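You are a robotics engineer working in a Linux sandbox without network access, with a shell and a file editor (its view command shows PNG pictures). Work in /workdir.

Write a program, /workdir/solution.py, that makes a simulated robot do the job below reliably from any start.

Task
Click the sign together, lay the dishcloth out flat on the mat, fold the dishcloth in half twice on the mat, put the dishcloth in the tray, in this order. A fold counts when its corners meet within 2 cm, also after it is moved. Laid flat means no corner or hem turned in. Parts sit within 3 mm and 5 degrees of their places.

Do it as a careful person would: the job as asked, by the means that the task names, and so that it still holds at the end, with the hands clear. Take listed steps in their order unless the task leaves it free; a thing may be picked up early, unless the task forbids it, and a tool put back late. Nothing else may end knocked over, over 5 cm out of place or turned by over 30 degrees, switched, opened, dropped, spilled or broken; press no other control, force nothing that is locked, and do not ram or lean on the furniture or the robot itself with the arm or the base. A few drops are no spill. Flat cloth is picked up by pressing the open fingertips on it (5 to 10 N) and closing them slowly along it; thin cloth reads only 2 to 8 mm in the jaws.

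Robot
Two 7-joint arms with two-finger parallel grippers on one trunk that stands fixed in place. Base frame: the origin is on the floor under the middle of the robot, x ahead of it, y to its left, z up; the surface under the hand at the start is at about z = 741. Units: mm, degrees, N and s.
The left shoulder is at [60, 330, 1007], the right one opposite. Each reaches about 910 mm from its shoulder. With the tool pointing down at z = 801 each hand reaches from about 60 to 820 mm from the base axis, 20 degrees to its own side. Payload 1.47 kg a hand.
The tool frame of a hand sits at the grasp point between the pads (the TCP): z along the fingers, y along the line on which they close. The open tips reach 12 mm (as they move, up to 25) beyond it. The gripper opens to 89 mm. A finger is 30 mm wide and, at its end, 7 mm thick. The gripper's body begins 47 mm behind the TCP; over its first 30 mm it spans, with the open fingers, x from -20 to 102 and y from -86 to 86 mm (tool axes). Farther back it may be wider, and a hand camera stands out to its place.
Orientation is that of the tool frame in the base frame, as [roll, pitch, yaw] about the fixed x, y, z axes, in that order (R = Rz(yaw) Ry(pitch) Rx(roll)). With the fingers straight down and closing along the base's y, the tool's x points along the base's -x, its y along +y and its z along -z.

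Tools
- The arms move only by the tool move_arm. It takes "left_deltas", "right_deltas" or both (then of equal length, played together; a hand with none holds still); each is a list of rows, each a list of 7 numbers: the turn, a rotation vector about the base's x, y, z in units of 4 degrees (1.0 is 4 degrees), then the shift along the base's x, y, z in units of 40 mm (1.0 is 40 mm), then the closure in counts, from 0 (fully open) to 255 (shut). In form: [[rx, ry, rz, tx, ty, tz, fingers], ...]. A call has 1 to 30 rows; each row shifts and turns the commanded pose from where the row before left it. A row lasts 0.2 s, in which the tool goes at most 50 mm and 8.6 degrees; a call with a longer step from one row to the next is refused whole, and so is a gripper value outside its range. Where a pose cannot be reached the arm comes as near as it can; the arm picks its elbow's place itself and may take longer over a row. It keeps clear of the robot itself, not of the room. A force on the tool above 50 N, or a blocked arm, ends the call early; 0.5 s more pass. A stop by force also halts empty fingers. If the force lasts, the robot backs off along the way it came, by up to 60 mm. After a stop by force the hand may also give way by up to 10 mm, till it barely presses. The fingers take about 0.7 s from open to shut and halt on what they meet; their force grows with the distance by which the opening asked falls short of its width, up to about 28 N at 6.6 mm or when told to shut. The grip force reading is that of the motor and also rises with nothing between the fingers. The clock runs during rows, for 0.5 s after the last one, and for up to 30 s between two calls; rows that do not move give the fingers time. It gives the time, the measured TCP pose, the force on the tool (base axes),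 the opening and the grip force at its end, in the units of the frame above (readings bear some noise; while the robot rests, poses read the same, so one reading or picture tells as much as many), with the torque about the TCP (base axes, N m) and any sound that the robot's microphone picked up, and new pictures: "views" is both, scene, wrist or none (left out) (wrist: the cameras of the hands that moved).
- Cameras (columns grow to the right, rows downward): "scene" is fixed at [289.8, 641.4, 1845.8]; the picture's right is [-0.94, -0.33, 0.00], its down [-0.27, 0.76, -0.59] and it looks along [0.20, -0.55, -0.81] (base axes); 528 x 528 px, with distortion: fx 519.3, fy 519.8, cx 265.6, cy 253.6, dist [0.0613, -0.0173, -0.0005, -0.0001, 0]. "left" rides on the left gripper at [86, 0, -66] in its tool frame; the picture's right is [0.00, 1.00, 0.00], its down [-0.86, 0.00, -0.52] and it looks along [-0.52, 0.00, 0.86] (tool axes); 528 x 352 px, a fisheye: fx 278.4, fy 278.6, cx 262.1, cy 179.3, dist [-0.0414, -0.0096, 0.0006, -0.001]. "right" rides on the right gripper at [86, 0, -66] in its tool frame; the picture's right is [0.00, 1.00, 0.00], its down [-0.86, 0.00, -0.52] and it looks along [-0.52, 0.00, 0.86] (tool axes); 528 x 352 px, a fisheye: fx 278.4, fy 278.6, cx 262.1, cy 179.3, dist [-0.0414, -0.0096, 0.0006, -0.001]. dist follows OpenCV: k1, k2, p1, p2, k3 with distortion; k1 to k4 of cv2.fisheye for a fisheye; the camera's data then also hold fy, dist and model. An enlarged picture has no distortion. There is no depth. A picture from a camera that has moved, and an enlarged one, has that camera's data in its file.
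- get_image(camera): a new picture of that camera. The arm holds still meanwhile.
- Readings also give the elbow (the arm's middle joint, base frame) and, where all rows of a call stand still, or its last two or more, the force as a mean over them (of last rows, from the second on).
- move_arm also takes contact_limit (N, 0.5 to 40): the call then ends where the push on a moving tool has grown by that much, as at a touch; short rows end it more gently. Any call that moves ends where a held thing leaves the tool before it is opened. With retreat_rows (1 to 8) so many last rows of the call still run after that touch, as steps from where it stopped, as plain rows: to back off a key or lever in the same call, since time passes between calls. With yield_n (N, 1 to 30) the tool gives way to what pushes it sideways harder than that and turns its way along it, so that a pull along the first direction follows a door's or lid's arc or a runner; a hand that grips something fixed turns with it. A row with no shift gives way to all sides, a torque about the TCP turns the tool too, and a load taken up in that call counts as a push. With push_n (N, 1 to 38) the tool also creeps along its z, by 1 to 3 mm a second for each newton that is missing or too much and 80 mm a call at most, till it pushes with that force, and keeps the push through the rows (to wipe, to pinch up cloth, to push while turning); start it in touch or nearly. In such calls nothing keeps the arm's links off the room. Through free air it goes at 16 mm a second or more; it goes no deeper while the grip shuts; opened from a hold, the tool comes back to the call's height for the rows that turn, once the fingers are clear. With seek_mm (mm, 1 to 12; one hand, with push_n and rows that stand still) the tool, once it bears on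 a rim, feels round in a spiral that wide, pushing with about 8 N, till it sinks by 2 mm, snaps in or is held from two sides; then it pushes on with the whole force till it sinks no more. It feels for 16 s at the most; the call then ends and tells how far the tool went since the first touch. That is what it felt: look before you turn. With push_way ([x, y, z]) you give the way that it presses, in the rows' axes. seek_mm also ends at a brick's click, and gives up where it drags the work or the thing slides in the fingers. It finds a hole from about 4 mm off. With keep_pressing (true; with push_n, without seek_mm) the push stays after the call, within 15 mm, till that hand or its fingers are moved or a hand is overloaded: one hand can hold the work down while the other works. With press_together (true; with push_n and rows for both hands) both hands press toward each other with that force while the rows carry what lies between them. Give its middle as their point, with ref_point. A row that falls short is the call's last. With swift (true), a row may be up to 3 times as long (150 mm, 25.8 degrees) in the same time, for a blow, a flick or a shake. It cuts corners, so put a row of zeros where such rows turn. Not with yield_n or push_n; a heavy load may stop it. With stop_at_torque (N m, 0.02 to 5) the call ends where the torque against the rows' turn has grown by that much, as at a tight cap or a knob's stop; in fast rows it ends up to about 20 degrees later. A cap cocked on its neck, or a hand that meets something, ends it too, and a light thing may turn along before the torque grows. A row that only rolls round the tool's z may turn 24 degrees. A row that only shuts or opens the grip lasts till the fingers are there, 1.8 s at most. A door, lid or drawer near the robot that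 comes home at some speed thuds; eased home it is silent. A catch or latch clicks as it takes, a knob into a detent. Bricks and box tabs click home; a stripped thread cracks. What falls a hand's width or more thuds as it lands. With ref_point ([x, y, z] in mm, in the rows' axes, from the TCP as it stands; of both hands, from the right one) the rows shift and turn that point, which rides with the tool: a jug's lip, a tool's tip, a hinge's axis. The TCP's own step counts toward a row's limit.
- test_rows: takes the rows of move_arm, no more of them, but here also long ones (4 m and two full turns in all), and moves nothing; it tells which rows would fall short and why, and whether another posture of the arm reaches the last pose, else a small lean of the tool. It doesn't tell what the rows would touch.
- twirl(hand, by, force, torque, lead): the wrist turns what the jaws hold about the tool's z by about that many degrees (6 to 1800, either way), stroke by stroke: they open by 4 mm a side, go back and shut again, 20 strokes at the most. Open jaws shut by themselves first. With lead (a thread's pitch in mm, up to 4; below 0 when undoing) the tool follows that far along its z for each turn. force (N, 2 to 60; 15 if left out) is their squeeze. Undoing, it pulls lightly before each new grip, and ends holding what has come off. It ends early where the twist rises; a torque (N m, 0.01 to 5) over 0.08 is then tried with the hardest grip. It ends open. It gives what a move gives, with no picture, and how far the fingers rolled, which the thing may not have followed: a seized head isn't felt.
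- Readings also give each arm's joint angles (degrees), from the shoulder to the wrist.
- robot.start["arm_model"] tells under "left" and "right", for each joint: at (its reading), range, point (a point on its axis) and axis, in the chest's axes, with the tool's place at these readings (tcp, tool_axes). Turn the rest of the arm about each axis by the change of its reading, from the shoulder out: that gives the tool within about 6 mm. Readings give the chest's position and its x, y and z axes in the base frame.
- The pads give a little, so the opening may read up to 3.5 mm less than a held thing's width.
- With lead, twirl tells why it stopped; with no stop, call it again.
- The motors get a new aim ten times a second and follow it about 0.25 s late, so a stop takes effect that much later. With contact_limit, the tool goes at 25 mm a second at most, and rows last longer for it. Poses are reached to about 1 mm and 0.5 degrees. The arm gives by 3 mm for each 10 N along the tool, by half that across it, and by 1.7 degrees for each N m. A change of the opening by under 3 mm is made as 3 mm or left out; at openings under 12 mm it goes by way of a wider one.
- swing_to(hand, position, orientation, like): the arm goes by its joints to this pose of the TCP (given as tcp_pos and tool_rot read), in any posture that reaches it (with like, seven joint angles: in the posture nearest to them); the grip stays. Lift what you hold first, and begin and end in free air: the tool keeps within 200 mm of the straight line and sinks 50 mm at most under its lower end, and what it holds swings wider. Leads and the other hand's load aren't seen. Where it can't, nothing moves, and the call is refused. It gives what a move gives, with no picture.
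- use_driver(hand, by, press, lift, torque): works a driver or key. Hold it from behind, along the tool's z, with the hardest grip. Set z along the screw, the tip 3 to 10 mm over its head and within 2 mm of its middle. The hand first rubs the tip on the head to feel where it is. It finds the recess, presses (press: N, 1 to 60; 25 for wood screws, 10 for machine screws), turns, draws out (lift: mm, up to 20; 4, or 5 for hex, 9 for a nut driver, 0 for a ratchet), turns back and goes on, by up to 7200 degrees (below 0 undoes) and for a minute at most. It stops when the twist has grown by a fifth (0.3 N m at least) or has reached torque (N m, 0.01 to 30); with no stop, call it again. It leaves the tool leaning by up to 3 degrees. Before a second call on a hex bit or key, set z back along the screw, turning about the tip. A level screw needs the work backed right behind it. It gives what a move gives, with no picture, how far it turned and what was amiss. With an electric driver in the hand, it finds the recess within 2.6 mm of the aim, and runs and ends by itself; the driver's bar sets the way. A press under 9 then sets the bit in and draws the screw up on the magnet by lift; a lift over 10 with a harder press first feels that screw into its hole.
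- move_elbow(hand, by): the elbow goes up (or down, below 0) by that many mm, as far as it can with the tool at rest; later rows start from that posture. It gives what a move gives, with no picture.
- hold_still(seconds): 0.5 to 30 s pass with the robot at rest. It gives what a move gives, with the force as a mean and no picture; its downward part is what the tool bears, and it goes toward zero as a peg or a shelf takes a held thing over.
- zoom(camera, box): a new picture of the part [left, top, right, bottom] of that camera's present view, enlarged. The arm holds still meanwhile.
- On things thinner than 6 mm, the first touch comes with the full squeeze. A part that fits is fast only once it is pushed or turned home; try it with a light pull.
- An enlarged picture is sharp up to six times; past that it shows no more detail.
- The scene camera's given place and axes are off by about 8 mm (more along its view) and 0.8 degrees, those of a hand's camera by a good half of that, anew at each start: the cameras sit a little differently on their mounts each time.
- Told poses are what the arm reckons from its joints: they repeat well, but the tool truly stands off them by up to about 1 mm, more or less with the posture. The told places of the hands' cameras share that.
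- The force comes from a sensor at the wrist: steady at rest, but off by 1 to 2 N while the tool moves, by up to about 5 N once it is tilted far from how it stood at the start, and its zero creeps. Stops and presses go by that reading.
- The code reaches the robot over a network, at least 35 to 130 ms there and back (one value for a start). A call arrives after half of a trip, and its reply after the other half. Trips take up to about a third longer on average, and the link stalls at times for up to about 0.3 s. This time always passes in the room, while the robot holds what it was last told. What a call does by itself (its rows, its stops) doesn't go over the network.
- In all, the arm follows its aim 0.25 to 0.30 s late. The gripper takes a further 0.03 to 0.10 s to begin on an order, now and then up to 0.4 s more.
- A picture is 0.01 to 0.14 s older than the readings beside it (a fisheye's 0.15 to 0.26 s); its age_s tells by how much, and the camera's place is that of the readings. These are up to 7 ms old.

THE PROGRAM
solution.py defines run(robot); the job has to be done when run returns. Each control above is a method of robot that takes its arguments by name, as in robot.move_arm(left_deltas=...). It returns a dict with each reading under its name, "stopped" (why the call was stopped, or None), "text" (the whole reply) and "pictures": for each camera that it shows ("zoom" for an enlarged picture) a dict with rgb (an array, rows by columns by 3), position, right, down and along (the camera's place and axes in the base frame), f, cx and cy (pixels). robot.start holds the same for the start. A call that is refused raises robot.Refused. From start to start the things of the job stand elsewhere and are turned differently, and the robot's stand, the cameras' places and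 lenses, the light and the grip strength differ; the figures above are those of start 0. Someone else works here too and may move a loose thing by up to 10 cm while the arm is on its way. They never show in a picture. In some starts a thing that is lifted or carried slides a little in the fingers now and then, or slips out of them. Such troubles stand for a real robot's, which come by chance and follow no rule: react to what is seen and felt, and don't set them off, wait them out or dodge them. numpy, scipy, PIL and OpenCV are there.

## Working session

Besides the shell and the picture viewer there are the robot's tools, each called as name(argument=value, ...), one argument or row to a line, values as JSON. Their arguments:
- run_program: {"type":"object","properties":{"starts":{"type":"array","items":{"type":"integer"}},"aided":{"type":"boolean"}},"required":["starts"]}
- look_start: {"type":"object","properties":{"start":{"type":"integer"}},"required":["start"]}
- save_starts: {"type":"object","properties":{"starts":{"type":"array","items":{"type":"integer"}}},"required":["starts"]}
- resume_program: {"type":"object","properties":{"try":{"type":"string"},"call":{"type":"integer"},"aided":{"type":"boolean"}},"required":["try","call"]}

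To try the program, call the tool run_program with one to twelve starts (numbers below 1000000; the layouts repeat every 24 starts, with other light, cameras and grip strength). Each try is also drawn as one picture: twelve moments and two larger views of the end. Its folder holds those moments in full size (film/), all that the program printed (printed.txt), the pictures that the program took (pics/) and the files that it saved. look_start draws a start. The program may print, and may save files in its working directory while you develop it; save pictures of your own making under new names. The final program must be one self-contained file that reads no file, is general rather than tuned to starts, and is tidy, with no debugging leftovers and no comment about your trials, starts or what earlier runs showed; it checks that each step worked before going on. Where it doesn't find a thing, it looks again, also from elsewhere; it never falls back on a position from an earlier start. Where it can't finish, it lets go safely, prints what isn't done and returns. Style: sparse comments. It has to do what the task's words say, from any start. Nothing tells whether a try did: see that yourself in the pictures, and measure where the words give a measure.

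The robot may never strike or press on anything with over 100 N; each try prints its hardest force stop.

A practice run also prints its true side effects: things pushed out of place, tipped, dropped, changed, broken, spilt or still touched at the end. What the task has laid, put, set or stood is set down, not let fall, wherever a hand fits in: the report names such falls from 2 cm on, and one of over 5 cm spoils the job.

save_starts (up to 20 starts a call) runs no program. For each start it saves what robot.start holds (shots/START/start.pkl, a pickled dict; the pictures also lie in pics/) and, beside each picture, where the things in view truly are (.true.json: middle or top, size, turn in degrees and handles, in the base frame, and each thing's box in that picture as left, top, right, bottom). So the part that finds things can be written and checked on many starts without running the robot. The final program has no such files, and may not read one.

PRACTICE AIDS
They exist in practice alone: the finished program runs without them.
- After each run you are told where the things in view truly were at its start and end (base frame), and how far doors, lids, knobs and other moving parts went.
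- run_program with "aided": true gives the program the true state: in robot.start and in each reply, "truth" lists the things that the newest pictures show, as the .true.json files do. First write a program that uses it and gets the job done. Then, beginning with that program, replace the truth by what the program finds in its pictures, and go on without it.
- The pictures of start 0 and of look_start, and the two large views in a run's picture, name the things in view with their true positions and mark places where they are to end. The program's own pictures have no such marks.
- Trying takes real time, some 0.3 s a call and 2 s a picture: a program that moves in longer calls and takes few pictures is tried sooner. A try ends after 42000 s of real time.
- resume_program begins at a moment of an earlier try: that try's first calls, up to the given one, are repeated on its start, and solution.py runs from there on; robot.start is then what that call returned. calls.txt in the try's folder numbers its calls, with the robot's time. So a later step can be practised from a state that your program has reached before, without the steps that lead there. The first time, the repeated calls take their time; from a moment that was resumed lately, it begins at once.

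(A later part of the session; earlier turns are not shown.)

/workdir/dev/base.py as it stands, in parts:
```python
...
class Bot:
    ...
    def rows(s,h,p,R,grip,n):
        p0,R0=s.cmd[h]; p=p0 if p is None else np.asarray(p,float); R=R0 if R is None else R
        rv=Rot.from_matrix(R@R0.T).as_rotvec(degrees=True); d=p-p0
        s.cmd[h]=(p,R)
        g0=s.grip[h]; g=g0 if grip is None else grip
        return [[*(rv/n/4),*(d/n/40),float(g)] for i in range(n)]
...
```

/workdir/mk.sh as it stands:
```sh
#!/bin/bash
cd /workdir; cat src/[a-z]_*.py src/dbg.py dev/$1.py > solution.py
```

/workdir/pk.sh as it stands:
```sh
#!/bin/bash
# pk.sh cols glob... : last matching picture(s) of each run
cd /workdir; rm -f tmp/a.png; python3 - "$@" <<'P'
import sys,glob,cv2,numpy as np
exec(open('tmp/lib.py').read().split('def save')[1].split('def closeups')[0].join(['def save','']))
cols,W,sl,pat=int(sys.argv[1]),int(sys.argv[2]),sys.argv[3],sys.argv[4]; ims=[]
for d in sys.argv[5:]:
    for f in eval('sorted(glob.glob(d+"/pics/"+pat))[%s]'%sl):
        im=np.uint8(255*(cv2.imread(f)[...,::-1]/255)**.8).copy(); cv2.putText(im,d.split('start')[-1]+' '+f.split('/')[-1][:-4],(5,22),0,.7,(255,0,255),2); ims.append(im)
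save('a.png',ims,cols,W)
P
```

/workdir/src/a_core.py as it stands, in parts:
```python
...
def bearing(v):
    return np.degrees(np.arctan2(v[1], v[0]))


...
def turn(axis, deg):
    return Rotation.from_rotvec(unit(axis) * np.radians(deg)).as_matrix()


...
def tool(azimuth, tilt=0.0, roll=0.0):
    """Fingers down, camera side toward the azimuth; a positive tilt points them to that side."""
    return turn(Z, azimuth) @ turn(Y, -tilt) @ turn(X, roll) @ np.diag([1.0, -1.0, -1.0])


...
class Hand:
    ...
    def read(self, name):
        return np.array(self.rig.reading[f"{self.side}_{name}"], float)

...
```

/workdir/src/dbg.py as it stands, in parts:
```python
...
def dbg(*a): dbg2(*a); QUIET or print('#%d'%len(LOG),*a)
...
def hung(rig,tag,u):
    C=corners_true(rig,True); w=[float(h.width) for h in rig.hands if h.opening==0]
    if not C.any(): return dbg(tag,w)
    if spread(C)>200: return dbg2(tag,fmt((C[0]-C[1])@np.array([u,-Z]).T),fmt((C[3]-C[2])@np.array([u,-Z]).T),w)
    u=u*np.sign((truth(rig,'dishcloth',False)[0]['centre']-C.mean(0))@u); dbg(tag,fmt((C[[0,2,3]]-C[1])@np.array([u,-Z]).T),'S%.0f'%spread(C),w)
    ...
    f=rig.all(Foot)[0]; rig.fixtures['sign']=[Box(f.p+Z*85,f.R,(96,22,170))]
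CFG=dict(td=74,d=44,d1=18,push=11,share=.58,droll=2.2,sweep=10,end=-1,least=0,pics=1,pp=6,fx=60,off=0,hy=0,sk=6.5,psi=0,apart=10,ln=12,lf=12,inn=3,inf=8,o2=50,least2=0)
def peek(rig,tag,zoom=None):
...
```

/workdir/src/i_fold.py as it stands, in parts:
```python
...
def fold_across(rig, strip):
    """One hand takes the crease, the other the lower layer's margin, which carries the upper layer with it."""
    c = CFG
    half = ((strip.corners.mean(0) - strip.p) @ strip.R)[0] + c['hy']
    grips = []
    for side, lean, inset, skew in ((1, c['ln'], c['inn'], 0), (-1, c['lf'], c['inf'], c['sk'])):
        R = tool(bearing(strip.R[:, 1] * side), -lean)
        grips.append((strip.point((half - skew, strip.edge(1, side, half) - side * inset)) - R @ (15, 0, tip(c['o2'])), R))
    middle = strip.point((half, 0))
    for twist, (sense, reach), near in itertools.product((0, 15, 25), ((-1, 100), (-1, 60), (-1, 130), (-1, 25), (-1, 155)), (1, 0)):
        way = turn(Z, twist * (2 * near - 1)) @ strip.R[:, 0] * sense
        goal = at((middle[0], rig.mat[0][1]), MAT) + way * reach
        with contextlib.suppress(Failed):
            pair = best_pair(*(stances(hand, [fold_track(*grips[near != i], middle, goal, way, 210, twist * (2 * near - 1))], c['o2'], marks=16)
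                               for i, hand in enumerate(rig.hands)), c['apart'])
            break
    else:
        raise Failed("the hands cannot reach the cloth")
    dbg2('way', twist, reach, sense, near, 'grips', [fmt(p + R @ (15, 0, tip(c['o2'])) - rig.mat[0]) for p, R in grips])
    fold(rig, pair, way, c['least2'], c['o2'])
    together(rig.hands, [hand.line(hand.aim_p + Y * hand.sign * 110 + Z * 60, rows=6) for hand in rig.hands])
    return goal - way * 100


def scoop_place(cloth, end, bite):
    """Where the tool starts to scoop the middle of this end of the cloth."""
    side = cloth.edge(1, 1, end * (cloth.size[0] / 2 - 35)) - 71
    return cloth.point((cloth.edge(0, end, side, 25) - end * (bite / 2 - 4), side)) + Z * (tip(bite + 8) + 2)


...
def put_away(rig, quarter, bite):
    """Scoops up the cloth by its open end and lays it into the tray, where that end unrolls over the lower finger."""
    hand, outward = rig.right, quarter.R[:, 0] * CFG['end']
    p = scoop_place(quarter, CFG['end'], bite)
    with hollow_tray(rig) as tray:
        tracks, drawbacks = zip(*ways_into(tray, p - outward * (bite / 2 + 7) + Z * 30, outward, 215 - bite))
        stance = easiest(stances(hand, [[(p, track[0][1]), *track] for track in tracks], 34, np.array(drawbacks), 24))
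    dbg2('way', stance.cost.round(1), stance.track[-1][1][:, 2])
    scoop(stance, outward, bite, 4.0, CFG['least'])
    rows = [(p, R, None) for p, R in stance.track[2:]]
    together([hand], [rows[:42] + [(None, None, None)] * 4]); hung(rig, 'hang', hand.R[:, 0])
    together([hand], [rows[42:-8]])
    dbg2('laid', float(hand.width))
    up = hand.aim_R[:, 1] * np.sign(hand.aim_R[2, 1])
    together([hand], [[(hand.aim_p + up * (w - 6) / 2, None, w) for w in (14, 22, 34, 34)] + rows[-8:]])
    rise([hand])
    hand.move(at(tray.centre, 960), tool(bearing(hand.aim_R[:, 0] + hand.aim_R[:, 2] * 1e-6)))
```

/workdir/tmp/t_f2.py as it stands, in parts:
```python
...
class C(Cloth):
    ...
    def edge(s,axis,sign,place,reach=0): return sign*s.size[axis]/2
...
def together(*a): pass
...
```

```bash
cd /workdir
rm -f tmp/a.png; ./pk.sh 6 1900 "-3:" "*_zoom.png" runs/111_start77 runs/111_start79 runs/111_start78 runs/111_start83 runs/111_start76 runs/111_start73; grep -h -E "way|pinch|lever|up " runs/111_start{77,79,78,83,76,73}/log.txt | cut -c1-130
```

```text
#40 pinch [2.4, 2.4]
#42 up [-6,0] [-4,3] [2.4, 2.4]
#59 way 0 130 -1 0 grips ['[-61,1,0]', '[69,-8,0]']
#67 pinch [5.1, 5.1]
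#69 up [[-1,-1],[-28,3],[-43,-17]] S46 [5.1, 4.8]
#96 way 3.8 [ 0.7   0.12 -0.71]
#101 lever 11.4 aim 3.6 roll 5.09 [ 441.2 -190.6  767. ] [-4.4 -1.5 10.6] 38.4
#102 lever 12.7 aim 3.6 roll 4.82 [ 441.2 -190.6  767. ] [-4.3 -1.4 10.6] 38.4
#103 lever 9.0 aim 3.6 roll 4.51 [ 441.3 -190.4  766.9] [-4.1 -1.5 10.4] 38.4
#104 lever 4.5 aim 3.6 roll 4.33 [ 441.4 -190.2  766.9] [-4.  -1.4 10.3] 38.4
#42 pinch [2.4, 2.4]
#44 up [-12,-1] [-6,1] [2.4, 2.4]
#61 way 0 100 -1 0 grips ['[-59,12,0]', '[69,5,0]']
#69 pinch [6.3, 3.6]
#71 up [[-1,-2],[-27,0],[-34,-16]] S38 [4.5, 3.6]
#98 way 4.4 [-0.59  0.05 -0.81]
#103 lever 15.7 aim 3.6 roll 5.09 [ 398.4 -160.4  766.8] [-3.2 -1.1  8.5] 38.1
#104 lever 10.0 aim 3.6 roll 4.68 [ 398.5 -160.2  766.7] [-4.  -1.8 10.7] 38.1
#105 lever 10.3 aim 3.6 roll 4.45 [ 398.5 -160.2  766.7] [-3.8 -1.7 10.6] 38.1
#106 lever 3.4 aim 3.6 roll 4.22 [ 398.6 -159.8  766.7] [-3.5 -1.9 10.4] 38.4
#40 pinch [2.4, 2.4]
#42 up [-2,-2] [-1,4] [2.4, 2.4]
#59 way 15 155 -1 1 grips ['[-64,-1,0]', '[66,-8,0]']
#66 pinch [11.2, 4.3]
#68 up [[-3,0],[-2,-1],[-11,-11]] S16 [4.3, 4.3]
#93 way 3.7 [-0.71 -0.01 -0.71]
#98 lever 17.6 aim 4.1 roll 4.49 [ 487.7 -107.3  766.6] [-2.9 -2.9 10.5] 44.8
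#99 lever 7.9 aim 4.1 roll 4.03 [ 487.7 -107.4  766.5] [-2.8 -2.2 10.2] 44.4
#40 pinch [2.5, 2.8]
#42 up [-7,-1] [-2,4] [2.5, 2.8]
#59 way 15 155 -1 1 grips ['[-62,-1,0]', '[66,-8,0]']
#66 pinch [11.5, 4.3]
#68 up [[-7,0],[10,-5],[3,-9]] S18 [6.8, 4.3]
#93 way 4.4 [ 0.71 -0.04 -0.71]
#98 lever 17.6 aim 4.7 roll 3.88 [ 485.8 -104.7  765.4] [-3.7 -1.9  9.5] 52.1
#99 lever 11.6 aim 4.7 roll 3.44 [ 485.9 -104.3  765.3] [-4.3 -2.7 10.7] 52.4
#100 lever 5.1 aim 4.7 roll 3.21 [ 486.1 -103.8  765.3] [-3.5 -1.5 10.3] 52.4
#41 pinch [2.3, 2.3]
#43 up [-4,-2] [4,4] [2.3, 2.3]
#60 way 15 60 -1 1 grips ['[-61,0,0]', '[67,-13,0]']
#72 pinch [5.3, 5.3]
#74 up [[-7,-2],[-25,-4],[-21,-20]] S51 [5.3, 3.3]
#103 way 3.8 [ 0.71 -0.04 -0.71]
#108 lever 14.2 aim 6.0 roll 3.06 [ 454.9 -206.8  761.4] [-3.  -1.8 10.7] 68.6
#109 lever 10.5 aim 6.0 roll 2.78 [ 454.9 -206.5  761.4] [-3.6 -2.  10.7] 68.6
#110 lever 11.7 aim 6.0 roll 2.62 [ 455.  -206.5  761.3] [-4.1 -2.2 12.2] 69.3
#111 lever 5.4 aim 6.0 roll 2.42 [ 455.1 -206.4  761.2] [-5.  -1.4 11.9] 69.3
#38 pinch [2.5, 2.5]
#40 up [-5,-2] [-1,4] [2.5, 2.5]
#56 way 25 100 -1 1 grips ['[-60,8,0]', '[68,-2,0]']
#63 pinch [12.1, 4.0]
#65 up [[14,-1],[-2,0],[-15,-13]] S33 [12.1, 4.0]
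#91 way 7.9 [ 0.71 -0.01 -0.71]
#96 lever 4.3 aim 7.1 roll 2.58 [536.2 -88.2 756.7] [-4.  -2.9 11.2] 84.0
```

View /workdir/tmp/a.png

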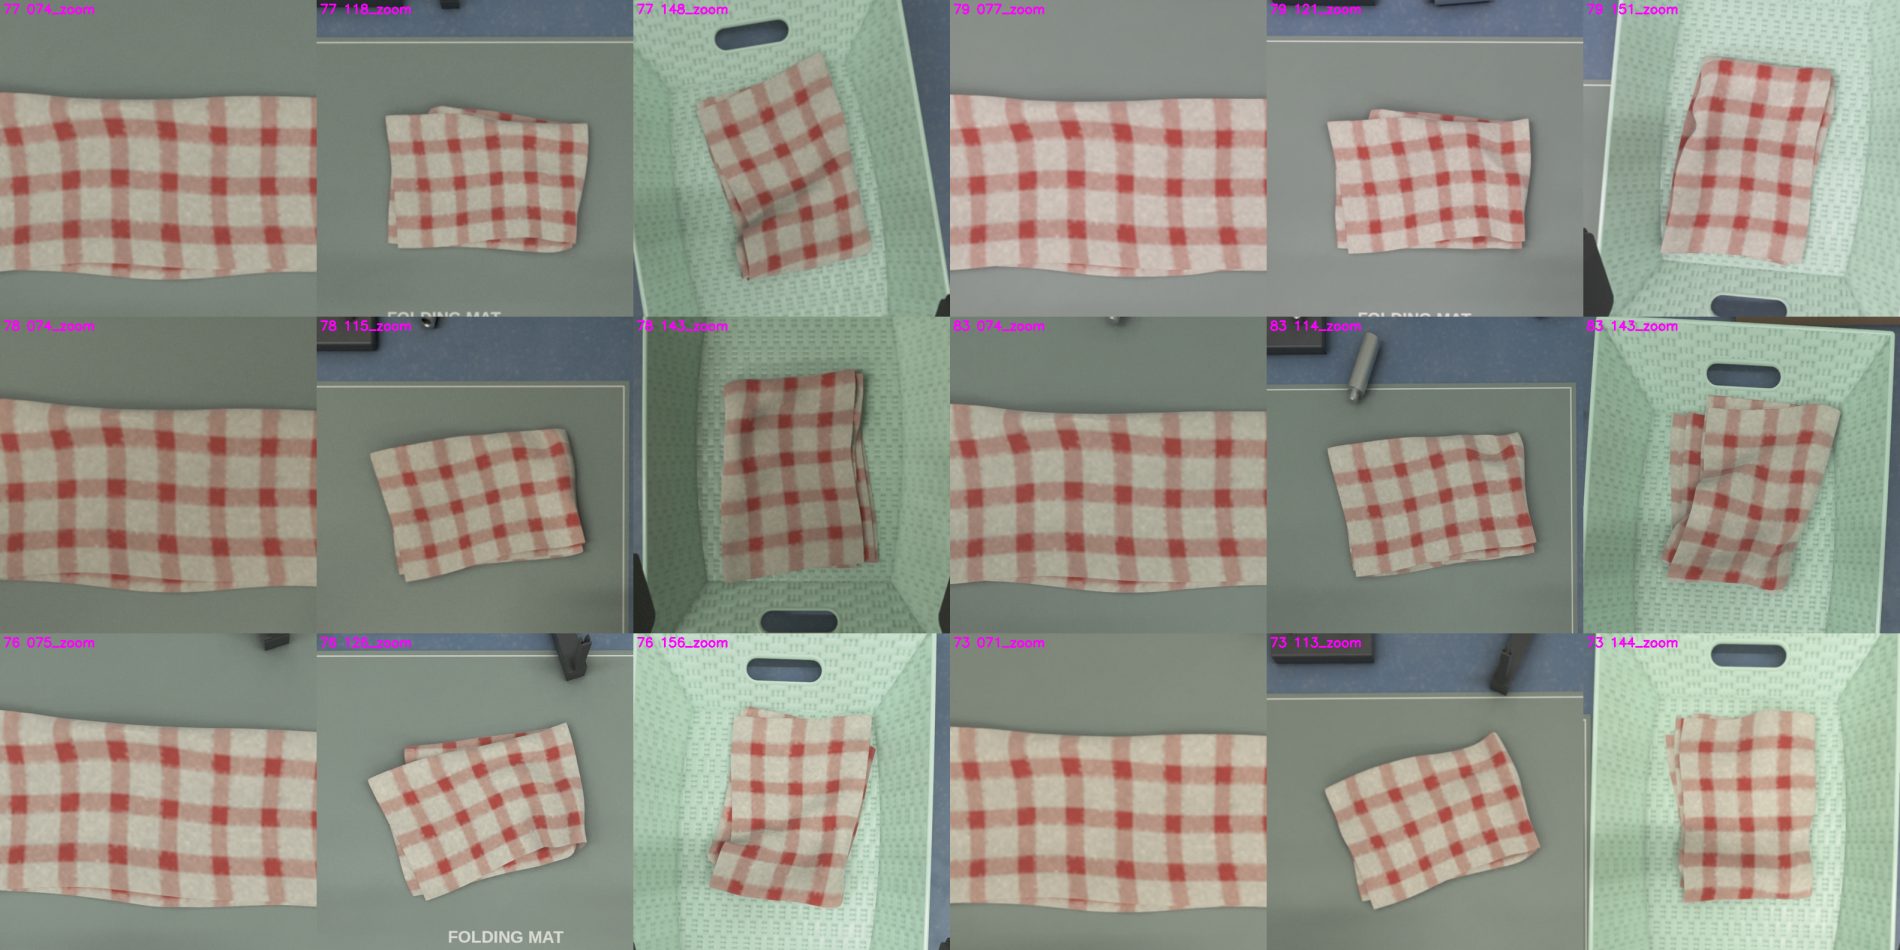

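```bash
cd /workdir
python3 - <<'E'
s=open('src/i_fold.py').read()
s=s.replace("R = tool(bearing(strip.R[:, 1] * side), -lean)\n        grips","R = tool(bearing(strip.R[:, 1] * side) + c['psi2'], -lean)\n        grips")
s=s.replace("""    side = cloth.edge(1, 1, end * (cloth.size[0] / 2 - 35)) - 71
""","""    side = cloth.edge(1, -1, end * (cloth.size[0] / 2 - 35)) + 68 - CFG['so']
""")
s=s.replace("hand, outward = rig.right, quarter.R[:, 0] * CFG['end']","hand, outward = rig.right, turn(Z, CFG['sy']) @ quarter.R[:, 0] * CFG['end']")
s=s.replace("""    together([hand], [rows[:42] + [(None, None, None)] * 4]); hung""","""    together([hand], [rows[:12] + [(None, None, None)] * 2]); hung(rig, 'lift', hand.R[:, 0])
    together([hand], [rows[12:42] + [(None, None, None)] * 2]); hung""")
open('src/i_fold.py','w').write(s)
s=open('src/dbg.py').read()
s=s.replace("sk=6.5,psi=0,","sk=4,psi=8,psi2=0,so=0,sy=0,").replace("td=74","td=30")
open('src/dbg.py','w').write(s)
E
./mk.sh e59; cat > dev/cfgs.txt <<'E'
sk=4,sy=20
sk=4,so=30
sk=0,psi2=12,sy=-20
sk=0,psi2=12,so=-30
sk=0,psi2=-12,sy=20
sk=0,psi2=-12,so=45
sk=4,inf=3,sy=-20
sk=4,inf=3,so=30
sk=4,inf=22,td=24
sk=4,inf=22,so=-30
sk=6,hy=3,td=24
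E
```

```text
(no output)
```

run_program(
  starts=[72,73,74,75,76,77,78,79,80,82,83],
  aided=true,
)

```text
start 72: the program ran to its end; ended at 259 s after 131 calls; force stops 0; side effects: none; picture: runs/112_start72/film.png
truly, at the start (base frame, mm): card frame middle [678.0, -317.0, 769.0], turned -164.0 degrees; offer card middle [693.0, 149.0, 778.0], turned -87.0 degrees; header clip middle [689.0, 272.0, 755.0], turned 82.0 degrees; sign post middle [685.0, -209.0, 749.0], turned 176.0 degrees; sign post middle [670.0, -111.0, 749.0], turned 98.0 degrees; dishcloth middle [458.0, 253.0, 739.0], its own corners [[316.0, 462.0, 741.0], [273.0, 199.0, 674.0], [592.0, 52.0, 742.0], [691.0, 315.0, 741.0]], 100% lying open; mat top [490.0, -100.0, 741.0], turned -90.0 degrees; show tray top [545.0, -543.0, 744.0], turned -80.0 degrees
truly, at the end (base frame, mm): card frame middle [678.0, -317.0, 769.0], turned -164.0 degrees; offer card middle [693.0, 149.0, 778.0], turned -87.0 degrees; header clip middle [689.0, 272.0, 755.0], turned 82.0 degrees; sign post middle [685.0, -209.0, 749.0], turned 176.0 degrees; sign post middle [670.0, -111.0, 749.0], turned 98.0 degrees; dishcloth middle [570.0, -538.0, 749.0], its own corners [[640.0, -442.0, 746.0], [649.0, -442.0, 748.0], [664.0, -475.0, 749.0], [655.0, -466.0, 750.0]], 29% lying open; mat top [490.0, -100.0, 741.0], turned -90.0 degrees; show tray top [545.0, -543.0, 744.0], turned -80.0 degrees; tray middle [545.0, -543.0, 771.0], turned -80.0 degrees
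CFG sk=6,hy=3,td=24
#58 strip m0.94 a0.98 yaw 90 top-bottom [-5,0] [0,3]
#73 up [[-6,-1],[25,2],[6,-11]] S31 [4.1, 6.5]
#99 quarter m0.99 a1.09 yaw 104 [[-10,-9],[22,4],[10,-3]] SPREAD 35
#111 scoop 6.8 4.8
#114 lift [[-4,-2],[30,2],[17,-7]] S35 [4.8]
#117 hang [[-2,3],[32,0],[22,-11]] S38 [4.4]
#130 tray m0.97 a1.08 yaw 12 [[-2,-9],[35,8],[25,1]] SPREAD 41

start 73: the program ran to its end; ended at 258 s after 128 calls; force stops 0; side effects: none; picture: runs/112_start73/film.png
truly, at the start (base frame, mm): card frame middle [697.0, -111.0, 769.0], turned 155.0 degrees; offer card middle [720.0, 269.0, 778.0], turned -76.0 degrees; header clip middle [720.0, 394.0, 755.0], turned -136.0 degrees; sign post middle [685.0, 221.0, 750.0], turned -93.0 degrees; sign post middle [765.0, 160.0, 749.0], turned -97.0 degrees; dishcloth middle [477.0, 346.0, 741.0], its own corners [[274.0, 496.0, 736.0], [271.0, 214.0, 738.0], [672.0, 204.0, 741.0], [676.0, 479.0, 741.0]], 100% lying open; mat top [490.0, 0.0, 741.0], turned -90.0 degrees; show tray top [533.0, -393.0, 744.0], turned -91.0 degrees; card block middle [718.0, 269.0, 750.0], turned -76.0 degrees; tray middle [533.0, -393.0, 771.0], turned -91.0 degrees; sign foot middle [715.0, 100.0, 752.0], turned -90.0 degrees
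truly, at the end (base frame, mm): card frame middle [697.0, -111.0, 769.0], turned 155.0 degrees; offer card middle [720.0, 269.0, 778.0], turned -76.0 degrees; header clip middle [720.0, 394.0, 755.0], turned -136.0 degrees; sign post middle [651.0, 214.0, 750.0], turned -90.0 degrees; sign post middle [765.0, 160.0, 749.0], turned -97.0 degrees; dishcloth middle [558.0, -390.0, 752.0], its own corners [[637.0, -314.0, 747.0], [649.0, -323.0, 747.0], [662.0, -346.0, 745.0], [664.0, -337.0, 747.0]], 27% lying open; mat top [490.0, 0.0, 741.0], turned -90.0 degrees; show tray top [533.0, -393.0, 744.0], turned -91.0 degrees; tray middle [533.0, -393.0, 771.0], turned -91.0 degrees
CFG sk=4,so=30
#55 strip m0.95 a1.00 yaw 88 top-bottom [-5,0] [0,3]
#65 up [[-5,0],[21,1],[10,-10]] S26 [4.0, 4.3]
#93 quarter m0.99 a1.09 yaw 104 [[-8,-5],[22,4],[13,-3]] SPREAD 31
#105 scoop 7.8 4.7
#108 lift [[-5,-1],[24,-3],[16,-9]] S31 [4.7]
#111 hang [[-9,0],[15,-11],[7,-18]] S41 [4.3]
#127 tray m0.89 a0.99 yaw -4 [[-8,-13],[22,14],[13,16]] SPREAD 41

start 74: the program ran to its end; ended at 260 s after 131 calls; force stops 0; side effects: none; picture: runs/112_start74/film.png
truly, at the start (base frame, mm): card frame middle [746.0, -218.0, 768.0], turned 42.0 degrees; offer card middle [724.0, 163.0, 778.0], turned -62.0 degrees; header clip middle [749.0, 254.0, 755.0], turned -138.0 degrees; sign post middle [667.0, -189.0, 749.0], turned -68.0 degrees; dishcloth middle [449.0, 237.0, 739.0], its own corners [[273.0, 397.0, 711.0], [276.0, 119.0, 690.0], [634.0, 90.0, 742.0], [655.0, 361.0, 741.0]], 95% lying open; mat top [490.0, -100.0, 741.0], turned -90.0 degrees; show tray top [610.0, -449.0, 744.0], turned -94.0 degrees; card block middle [723.0, 162.0, 750.0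], turned -62.0 degrees; sign foot middle [715.0, 0.0, 752.0], turned -90.0 degrees
truly, at the end (base frame, mm): card frame middle [746.0, -218.0, 768.0], turned 42.0 degrees; offer card middle [724.0, 163.0, 778.0], turned -62.0 degrees; header clip middle [749.0, 254.0, 755.0], turned -138.0 degrees; sign post middle [615.0, 199.0, 749.0], turned 124.0 degrees; sign post middle [667.0, -189.0, 749.0], turned -68.0 degrees; dishcloth middle [643.0, -433.0, 758.0], its own corners [[726.0, -370.0, 747.0], [737.0, -383.0, 746.0], [735.0, -411.0, 746.0], [753.0, -393.0, 748.0]], 24% lying open; mat top [490.0, -100.0, 741.0], turned -90.0 degrees; show tray top [610.0, -449.0, 744.0], turned -94.0 degrees; tray middle [610.0, -449.0, 771.0], turned -94.0 degrees
CFG sk=0,psi2=-12,so=45
#60 strip m0.93 a0.98 yaw 90 top-bottom [-4,-2] [0,4]
#75 up [[-6,-4],[23,2],[2,-14]] S30 [4.4, 6.4]
#101 quarter m0.99 a1.07 yaw 108 [[-9,-5],[22,6],[2,-8]] SPREAD 34
#111 scoop 8.7 4.8
#114 lift [[7,1],[26,-5],[2,-15]] S31 [4.8]
#117 hang [[-10,0],[27,-11],[1,-19]] S40 [4.4]
#130 tray m0.76 a0.91 yaw -18 [[-9,-14],[27,7],[5,18]] SPREAD 42

start 75: the program ran to its end; ended at 265 s after 132 calls; force stops 0; side effects: none; picture: runs/112_start75/film.png
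truly, at the start (base frame, mm): card frame middle [620.0, -316.0, 769.0], turned -156.0 degrees; offer card middle [679.0, 106.0, 778.0], turned -88.0 degrees; header clip middle [637.0, 122.0, 755.0], turned -90.0 degrees; sign post middle [657.0, -143.0, 749.0], turned 165.0 degrees; sign post middle [663.0, -226.0, 749.0], turned -94.0 degrees; dishcloth middle [408.0, 213.0, 740.0], its own corners [[218.0, 345.0, 702.0], [217.0, 64.0, 725.0], [614.0, 87.0, 741.0], [593.0, 368.0, 741.0]], 100% lying open; mat top [440.0, -150.0, 741.0], turned -90.0 degrees; show tray top [544.0, -545.0, 744.0], turned -101.0 degrees; card block middle [677.0, 106.0, 750.0], turned -88.0 degrees; sign foot middle [665.0, -50.0, 752.0], turned -90.0 degrees; leaflet middle [838.0, -18.0, 873.0], turned -98.0 degrees
truly, at the end (base frame, mm): card frame middle [620.0, -316.0, 769.0], turned -156.0 degrees; offer card middle [679.0, 106.0, 778.0], turned -88.0 degrees; header clip middle [637.0, 122.0, 755.0], turned -90.0 degrees; sign post middle [657.0, -143.0, 749.0], turned 165.0 degrees; sign post middle [663.0, -226.0, 749.0], turned -94.0 degrees; dishcloth middle [580.0, -541.0, 750.0], its own corners [[663.0, -483.0, 749.0], [691.0, -503.0, 747.0], [686.0, -524.0, 747.0], [689.0, -517.0, 749.0]], 28% lying open; mat top [440.0, -150.0, 741.0], turned -90.0 degrees; show tray top [544.0, -545.0, 744.0], turned -101.0 degrees; tray middle [544.0, -545.0, 771.0], turned -101.0 degrees
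CFG sk=4,inf=3,so=30
#60 strip m0.93 a0.98 yaw 90 top-bottom [-3,0] [1,4]
#75 up [[-8,-3],[23,1],[5,-13]] S32 [5.9, 6.3]
#101 quarter m0.99 a1.09 yaw 105 [[-11,-6],[20,4],[8,-3]] SPREAD 33
#112 scoop 6.3 5.6
#115 lift [[-9,-4],[20,-7],[4,-14]] S35 [5.6]
#118 hang [[-12,-2],[10,-14],[-2,-19]] S41 [4.3]
#131 tray m0.93 a1.02 yaw -20 [[-9,-33],[21,2],[14,3]] SPREAD 47

start 76: the program ran to its end; ended at 120 s after 61 calls; force stops 0; side effects: none; picture: runs/112_start76/film.png
truly, at the start (base frame, mm): card frame middle [619.0, -209.0, 769.0], turned 18.0 degrees; offer card middle [644.0, 78.0, 778.0], turned -92.0 degrees; header clip middle [706.0, 148.0, 755.0], turned 96.0 degrees; sign post middle [659.0, -328.0, 749.0], turned 115.0 degrees; sign post middle [742.0, -320.0, 749.0], turned -153.0 degrees; dishcloth middle [402.0, 270.0, 739.0], its own corners [[249.0, 472.0, 741.0], [223.0, 204.0, 671.0], [547.0, 77.0, 742.0], [631.0, 345.0, 741.0]], 100% lying open; mat top [440.0, -150.0, 741.0], turned -90.0 degrees; show tray top [490.0, -585.0, 744.0], turned -92.0 degrees
truly, at the end (base frame, mm): card frame middle [619.0, -209.0, 769.0], turned 18.0 degrees; offer card middle [644.0, 78.0, 778.0], turned -92.0 degrees; header clip middle [706.0, 148.0, 755.0], turned 96.0 degrees; sign post middle [659.0, -328.0, 749.0], turned 115.0 degrees; sign post middle [742.0, -320.0, 749.0], turned -153.0 degrees; dishcloth middle [442.0, -151.0, 743.0], its own corners [[371.0, -355.0, 743.0], [371.0, -352.0, 742.0], [388.0, 43.0, 742.0], [384.0, 48.0, 744.0]], 54% lying open; mat top [440.0, -150.0, 741.0], turned -90.0 degrees; show tray top [490.0, -585.0, 744.0], turned -92.0 degrees
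CFG sk=4,inf=3,sy=-20
#59 strip m0.95 a1.00 yaw 88 top-bottom [-3,0] [5,4]
FAILED the hands cannot reach the cloth
#61 end [[-67,-207,2],[-67,-204,1],[-50,191,1],[-54,196,3]]

start 77: the program ran to its end; ended at 245 s after 124 calls; force stops 0; side effects: none; picture: runs/112_start77/film.png
truly, at the start (base frame, mm): card frame middle [683.0, -55.0, 768.0], turned -178.0 degrees; offer card middle [697.0, 162.0, 778.0], turned -103.0 degrees; header clip middle [634.0, 251.0, 755.0], turned 95.0 degrees; sign post middle [738.0, -223.0, 749.0], turned 125.0 degrees; sign post middle [677.0, -166.0, 749.0], turned -86.0 degrees; dishcloth middle [400.0, 307.0, 739.0], its own corners [[221.0, 406.0, 675.0], [227.0, 132.0, 738.0], [622.0, 213.0, 741.0], [561.0, 488.0, 741.0]], 100% lying open; mat top [440.0, -50.0, 741.0], turned -90.0 degrees; show tray top [524.0, -487.0, 744.0], turned -81.0 degrees; sign foot middle [665.0, 50.0, 752.0], turned -90.0 degrees; card block middle [696.0, 162.0, 750.0], turned -103.0 degrees; tray middle [524.0, -487.0, 771.0], turned -81.0 degrees
truly, at the end (base frame, mm): card frame middle [683.0, -55.0, 768.0], turned -178.0 degrees; offer card middle [697.0, 162.0, 778.0], turned -103.0 degrees; header clip middle [634.0, 251.0, 755.0], turned 95.0 degrees; sign post middle [738.0, -223.0, 749.0], turned 125.0 degrees; sign post middle [677.0, -166.0, 749.0], turned -86.0 degrees; dishcloth middle [558.0, -482.0, 751.0], its own corners [[640.0, -390.0, 746.0], [648.0, -399.0, 747.0], [652.0, -428.0, 750.0], [651.0, -421.0, 752.0]], 30% lying open; mat top [440.0, -50.0, 741.0], turned -90.0 degrees; show tray top [524.0, -487.0, 744.0], turned -81.0 degrees; tray middle [524.0, -487.0, 771.0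], turned -81.0 degrees
CFG sk=4,sy=20
#58 strip m0.96 a1.00 yaw 90 top-bottom [-4,0] [1,3]
#69 up [[-4,-1],[24,2],[4,-12]] S28 [6.5, 6.5]
#95 quarter m0.99 a1.11 yaw 86 [[-13,-10],[21,4],[9,-3]] SPREAD 37
#104 scoop 6.5 4.4
#107 lift [[-8,-2],[32,0],[22,-9]] S40 [4.4]
#110 hang [[-4,5],[30,-2],[19,-14]] S44 [4.1]
#123 tray m0.94 a1.07 yaw 8 [[-10,-7],[29,0],[22,0]] SPREAD 40

start 78: the program ran to its end; ended at 254 s after 123 calls; force stops 0; side effects: none; picture: runs/112_start78/film.png
truly, at the start (base frame, mm): card frame middle [730.0, -184.0, 768.0], turned 11.0 degrees; offer card middle [705.0, 273.0, 778.0], turned -88.0 degrees; header clip middle [632.0, 271.0, 755.0], turned 58.0 degrees; sign post middle [732.0, 163.0, 749.0], turned -108.0 degrees; sign post middle [698.0, 32.0, 749.0], turned -12.0 degrees; dishcloth middle [421.0, 375.0, 740.0], its own corners [[241.0, 553.0, 741.0], [213.0, 275.0, 709.0], [593.0, 205.0, 742.0], [638.0, 483.0, 741.0]], 100% lying open; mat top [440.0, 50.0, 741.0], turned -90.0 degrees; show tray top [475.0, -394.0, 744.0], turned -90.0 degrees; tray middle [475.0, -394.0, 771.0], turned -90.0 degrees; sign foot middle [665.0, 150.0, 752.0], turned -90.0 degrees; card block middle [703.0, 273.0, 750.0], turned -88.0 degrees
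truly, at the end (base frame, mm): card frame middle [730.0, -184.0, 768.0], turned 11.0 degrees; offer card middle [705.0, 273.0, 778.0], turned -88.0 degrees; header clip middle [632.0, 271.0, 755.0], turned 58.0 degrees; sign post middle [732.0, 163.0, 749.0], turned -108.0 degrees; sign post middle [698.0, 32.0, 749.0], turned -12.0 degrees; dishcloth middle [416.0, -383.0, 761.0], its own corners [[339.0, -451.0, 746.0], [341.0, -442.0, 745.0], [340.0, -438.0, 745.0], [333.0, -441.0, 751.0]], 22% lying open; mat top [440.0, 50.0, 741.0], turned -90.0 degrees; show tray top [475.0, -394.0, 744.0], turned -90.0 degrees; tray middle [475.0, -394.0, 771.0], turned -90.0 degrees
CFG sk=4,inf=22,so=-30
#58 strip m0.95 a1.00 yaw 90 top-bottom [-4,0] [-1,4]
#67 up [[-9,-1],[-4,0],[-18,-10]] S36 [3.2, 4.3]
#91 quarter m0.98 a1.07 yaw 110 [[-16,-22],[-15,8],[-29,0]] SPREAD 29
#103 scoop 3.6 3.2
#106 lift [[-5,-17],[3,0],[3,-4]] S20 [3.2]
#109 hang [[-4,-16],[2,-4],[-1,-12]] S18 [3.2]
#122 tray m0.54 a0.75 yaw 0 [[-9,2],[4,1],[1,8]] SPREAD 13

start 79: the program ran to its end; ended at 246 s after 126 calls; force stops 0; side effects: none; picture: runs/112_start79/film.png
truly, at the start (base frame, mm): card frame middle [712.0, -244.0, 768.0], turned 175.0 degrees; offer card middle [581.0, 219.0, 778.0], turned -60.0 degrees; header clip middle [592.0, 334.0, 755.0], turned -137.0 degrees; sign post middle [651.0, -147.0, 749.0], turned -98.0 degrees; sign post middle [597.0, -94.0, 749.0], turned 95.0 degrees; dishcloth middle [361.0, 337.0, 739.0], its own corners [[212.0, 542.0, 741.0], [173.0, 276.0, 679.0], [502.0, 141.0, 742.0], [592.0, 407.0, 741.0]], 100% lying open; mat top [390.0, -50.0, 741.0], turned -90.0 degrees; show tray top [499.0, -434.0, 744.0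], turned -95.0 degrees; card block middle [579.0, 218.0, 750.0], turned -60.0 degrees; sign foot middle [615.0, 50.0, 752.0], turned -90.0 degrees; leaflet middle [812.0, 90.0, 873.0], turned -90.0 degrees
truly, at the end (base frame, mm): card frame middle [712.0, -244.0, 768.0], turned 175.0 degrees; offer card middle [581.0, 219.0, 778.0], turned -60.0 degrees; header clip middle [585.0, 335.0, 755.0], turned -145.0 degrees; sign post middle [651.0, -147.0, 749.0], turned -98.0 degrees; sign post middle [597.0, -94.0, 749.0], turned 95.0 degrees; dishcloth middle [440.0, -409.0, 762.0], its own corners [[342.0, -438.0, 763.0], [459.0, -358.0, 745.0], [398.0, -300.0, 815.0], [365.0, -477.0, 745.0]], 26% lying open; mat top [390.0, -50.0, 741.0], turned -90.0 degrees; show tray top [499.0, -434.0, 744.0], turned -95.0 degrees; tray middle [499.0, -434.0, 771.0], turned -95.0 degrees
CFG sk=0,psi2=12,sy=-20
#60 strip m0.95 a0.99 yaw 90 top-bottom [-4,1] [6,3]
#71 up [[-37,-31],[-15,-10],[-59,-30]] S88 [2.4, 3.6]
#97 quarter m0.98 a1.06 yaw 82 [[-56,-35],[-33,6],[-70,-12]] SPREAD 71
#106 scoop 7.2 2.4
#109 lift [[-130,-60],[9,-7],[-127,-52]] S149 [2.4]
#125 tray m0.70 a0.91 yaw -32 [[-129,58],[18,82],[-151,18]] SPREAD 193

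start 80: the program ran to its end; ended at 217 s after 102 calls; force stops 0; side effects: none; picture: runs/112_start80/film.png
truly, at the start (base frame, mm): card frame middle [684.0, -127.0, 768.0], turned -114.0 degrees; offer card middle [679.0, 257.0, 778.0], turned -88.0 degrees; header clip middle [702.0, 403.0, 755.0], turned 6.0 degrees; sign post middle [610.0, 261.0, 749.0], turned -27.0 degrees; sign post middle [803.0, -183.0, 749.0], turned 130.0 degrees; dishcloth middle [409.0, 314.0, 740.0], its own corners [[273.0, 526.0, 741.0], [222.0, 265.0, 677.0], [545.0, 121.0, 742.0], [633.0, 347.0, 741.0]], 97% lying open; mat top [440.0, 0.0, 741.0], turned -90.0 degrees; show tray top [522.0, -421.0, 744.0], turned -87.0 degrees; card block middle [677.0, 256.0, 750.0], turned -88.0 degrees; sign foot middle [665.0, 100.0, 752.0], turned -90.0 degrees; tray middle [522.0, -421.0, 771.0], turned -87.0 degrees
truly, at the end (base frame, mm): card frame middle [684.0, -127.0, 768.0], turned -114.0 degrees; offer card middle [679.0, 257.0, 778.0], turned -88.0 degrees; header clip middle [702.0, 403.0, 755.0], turned 6.0 degrees; sign post middle [610.0, 261.0, 749.0], turned -27.0 degrees; sign post middle [803.0, -183.0, 749.0], turned 130.0 degrees; dishcloth middle [442.0, -22.0, 745.0], its own corners [[338.0, 41.0, 744.0], [349.0, 54.0, 744.0], [375.0, 65.0, 746.0], [361.0, 52.0, 746.0]], 30% lying open; mat top [440.0, 0.0, 741.0], turned -90.0 degrees; show tray top [522.0, -421.0, 744.0], turned -87.0 degrees; tray middle [522.0, -421.0, 771.0], turned -87.0 degrees
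CFG sk=0,psi2=12,so=-30
#81 strip m0.95 a1.00 yaw 90 top-bottom [-4,0] [2,1]
#93 up [[-12,-4],[31,1],[10,-11]] S44 [3.2, 3.2]
FAILED no camera can be brought over the tray
#102 end [[-102,39,3],[-91,52,3],[-65,63,5],[-79,50,5]] spread 44

start 82: the program ran to its end; ended at 259 s after 130 calls; force stops 0; side effects: none; picture: runs/112_start82/film.png
truly, at the start (base frame, mm): card frame middle [700.0, -240.0, 768.0], turned -79.0 degrees; offer card middle [743.0, 162.0, 778.0], turned -100.0 degrees; header clip middle [721.0, 269.0, 755.0], turned -3.0 degrees; sign post middle [676.0, -98.0, 750.0], turned -20.0 degrees; sign post middle [767.0, -70.0, 749.0], turned 109.0 degrees; dishcloth middle [461.0, 312.0, 740.0], its own corners [[267.0, 431.0, 698.0], [274.0, 153.0, 736.0], [673.0, 198.0, 741.0], [637.0, 477.0, 741.0]], 100% lying open; mat top [490.0, -50.0, 741.0], turned -90.0 degrees; show tray top [592.0, -472.0, 744.0], turned -91.0 degrees; sign foot middle [715.0, 50.0, 752.0], turned -90.0 degrees
truly, at the end (base frame, mm): card frame middle [700.0, -240.0, 768.0], turned -79.0 degrees; offer card middle [743.0, 162.0, 778.0], turned -100.0 degrees; header clip middle [721.0, 269.0, 755.0], turned -3.0 degrees; sign post middle [676.0, -98.0, 750.0], turned -20.0 degrees; sign post middle [767.0, -70.0, 749.0], turned 109.0 degrees; dishcloth middle [660.0, -477.0, 761.0], its own corners [[724.0, -381.0, 747.0], [682.0, -427.0, 745.0], [723.0, -516.0, 745.0], [747.0, -492.0, 773.0]], 26% lying open; mat top [490.0, -50.0, 741.0], turned -90.0 degrees; show tray top [592.0, -472.0, 744.0], turned -91.0 degrees; tray middle [592.0, -472.0, 771.0], turned -91.0 degrees
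CFG sk=4,inf=22,td=24
#56 strip m0.95 a1.00 yaw 90 top-bottom [-2,0] [-1,3]
#71 up [[-5,-2],[2,0],[-9,-10]] S30 [3.3, 3.9]
#99 quarter m0.94 a1.01 yaw 100 [[-12,-17],[1,2],[-2,-3]] SPREAD 23
#110 scoop 10.8 9.6
#116 hang [[-30,-67],[70,0],[49,-66]] S122 [7.5]
#129 tray m0.72 a0.98 yaw -37 [[-62,6],[46,86],[13,91]] SPREAD 135

start 83: the program ran to its end; ended at 123 s after 60 calls; force stops 0; side effects: none; picture: runs/112_start83/film.png
truly, at the start (base frame, mm): card frame middle [715.0, -44.0, 768.0], turned 104.0 degrees; offer card middle [625.0, 317.0, 778.0], turned -119.0 degrees; header clip middle [758.0, 407.0, 755.0], turned -20.0 degrees; sign post middle [694.0, -169.0, 749.0], turned -71.0 degrees; sign post middle [615.0, 53.0, 750.0], turned -17.0 degrees; dishcloth middle [400.0, 460.0, 739.0], its own corners [[233.0, 651.0, 740.0], [225.0, 379.0, 673.0], [556.0, 276.0, 742.0], [623.0, 549.0, 741.0]], 99% lying open; mat top [440.0, 50.0, 741.0], turned -90.0 degrees; show tray top [565.0, -367.0, 744.0], turned -94.0 degrees; card block middle [623.0, 318.0, 750.0], turned -119.0 degrees; tray middle [565.0, -367.0, 771.0], turned -94.0 degrees; sign foot middle [665.0, 150.0, 752.0], turned -90.0 degrees
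truly, at the end (base frame, mm): card frame middle [715.0, -44.0, 768.0], turned 104.0 degrees; offer card middle [625.0, 317.0, 778.0], turned -119.0 degrees; header clip middle [758.0, 407.0, 755.0], turned -20.0 degrees; sign post middle [694.0, -169.0, 749.0], turned -71.0 degrees; sign post middle [615.0, 53.0, 750.0], turned -17.0 degrees; dishcloth middle [444.0, 47.0, 743.0], its own corners [[377.0, -159.0, 743.0], [376.0, -154.0, 742.0], [384.0, 240.0, 742.0], [382.0, 245.0, 744.0]], 52% lying open; mat top [440.0, 50.0, 741.0], turned -90.0 degrees; show tray top [565.0, -367.0, 744.0], turned -94.0 degrees
CFG sk=0,psi2=-12,sy=20
#58 strip m0.94 a0.98 yaw 90 top-bottom [-5,-1] [5,2]
FAILED the hands cannot reach the cloth
#60 end [[-63,-211,2],[-64,-206,1],[-56,188,1],[-58,193,3]]
```

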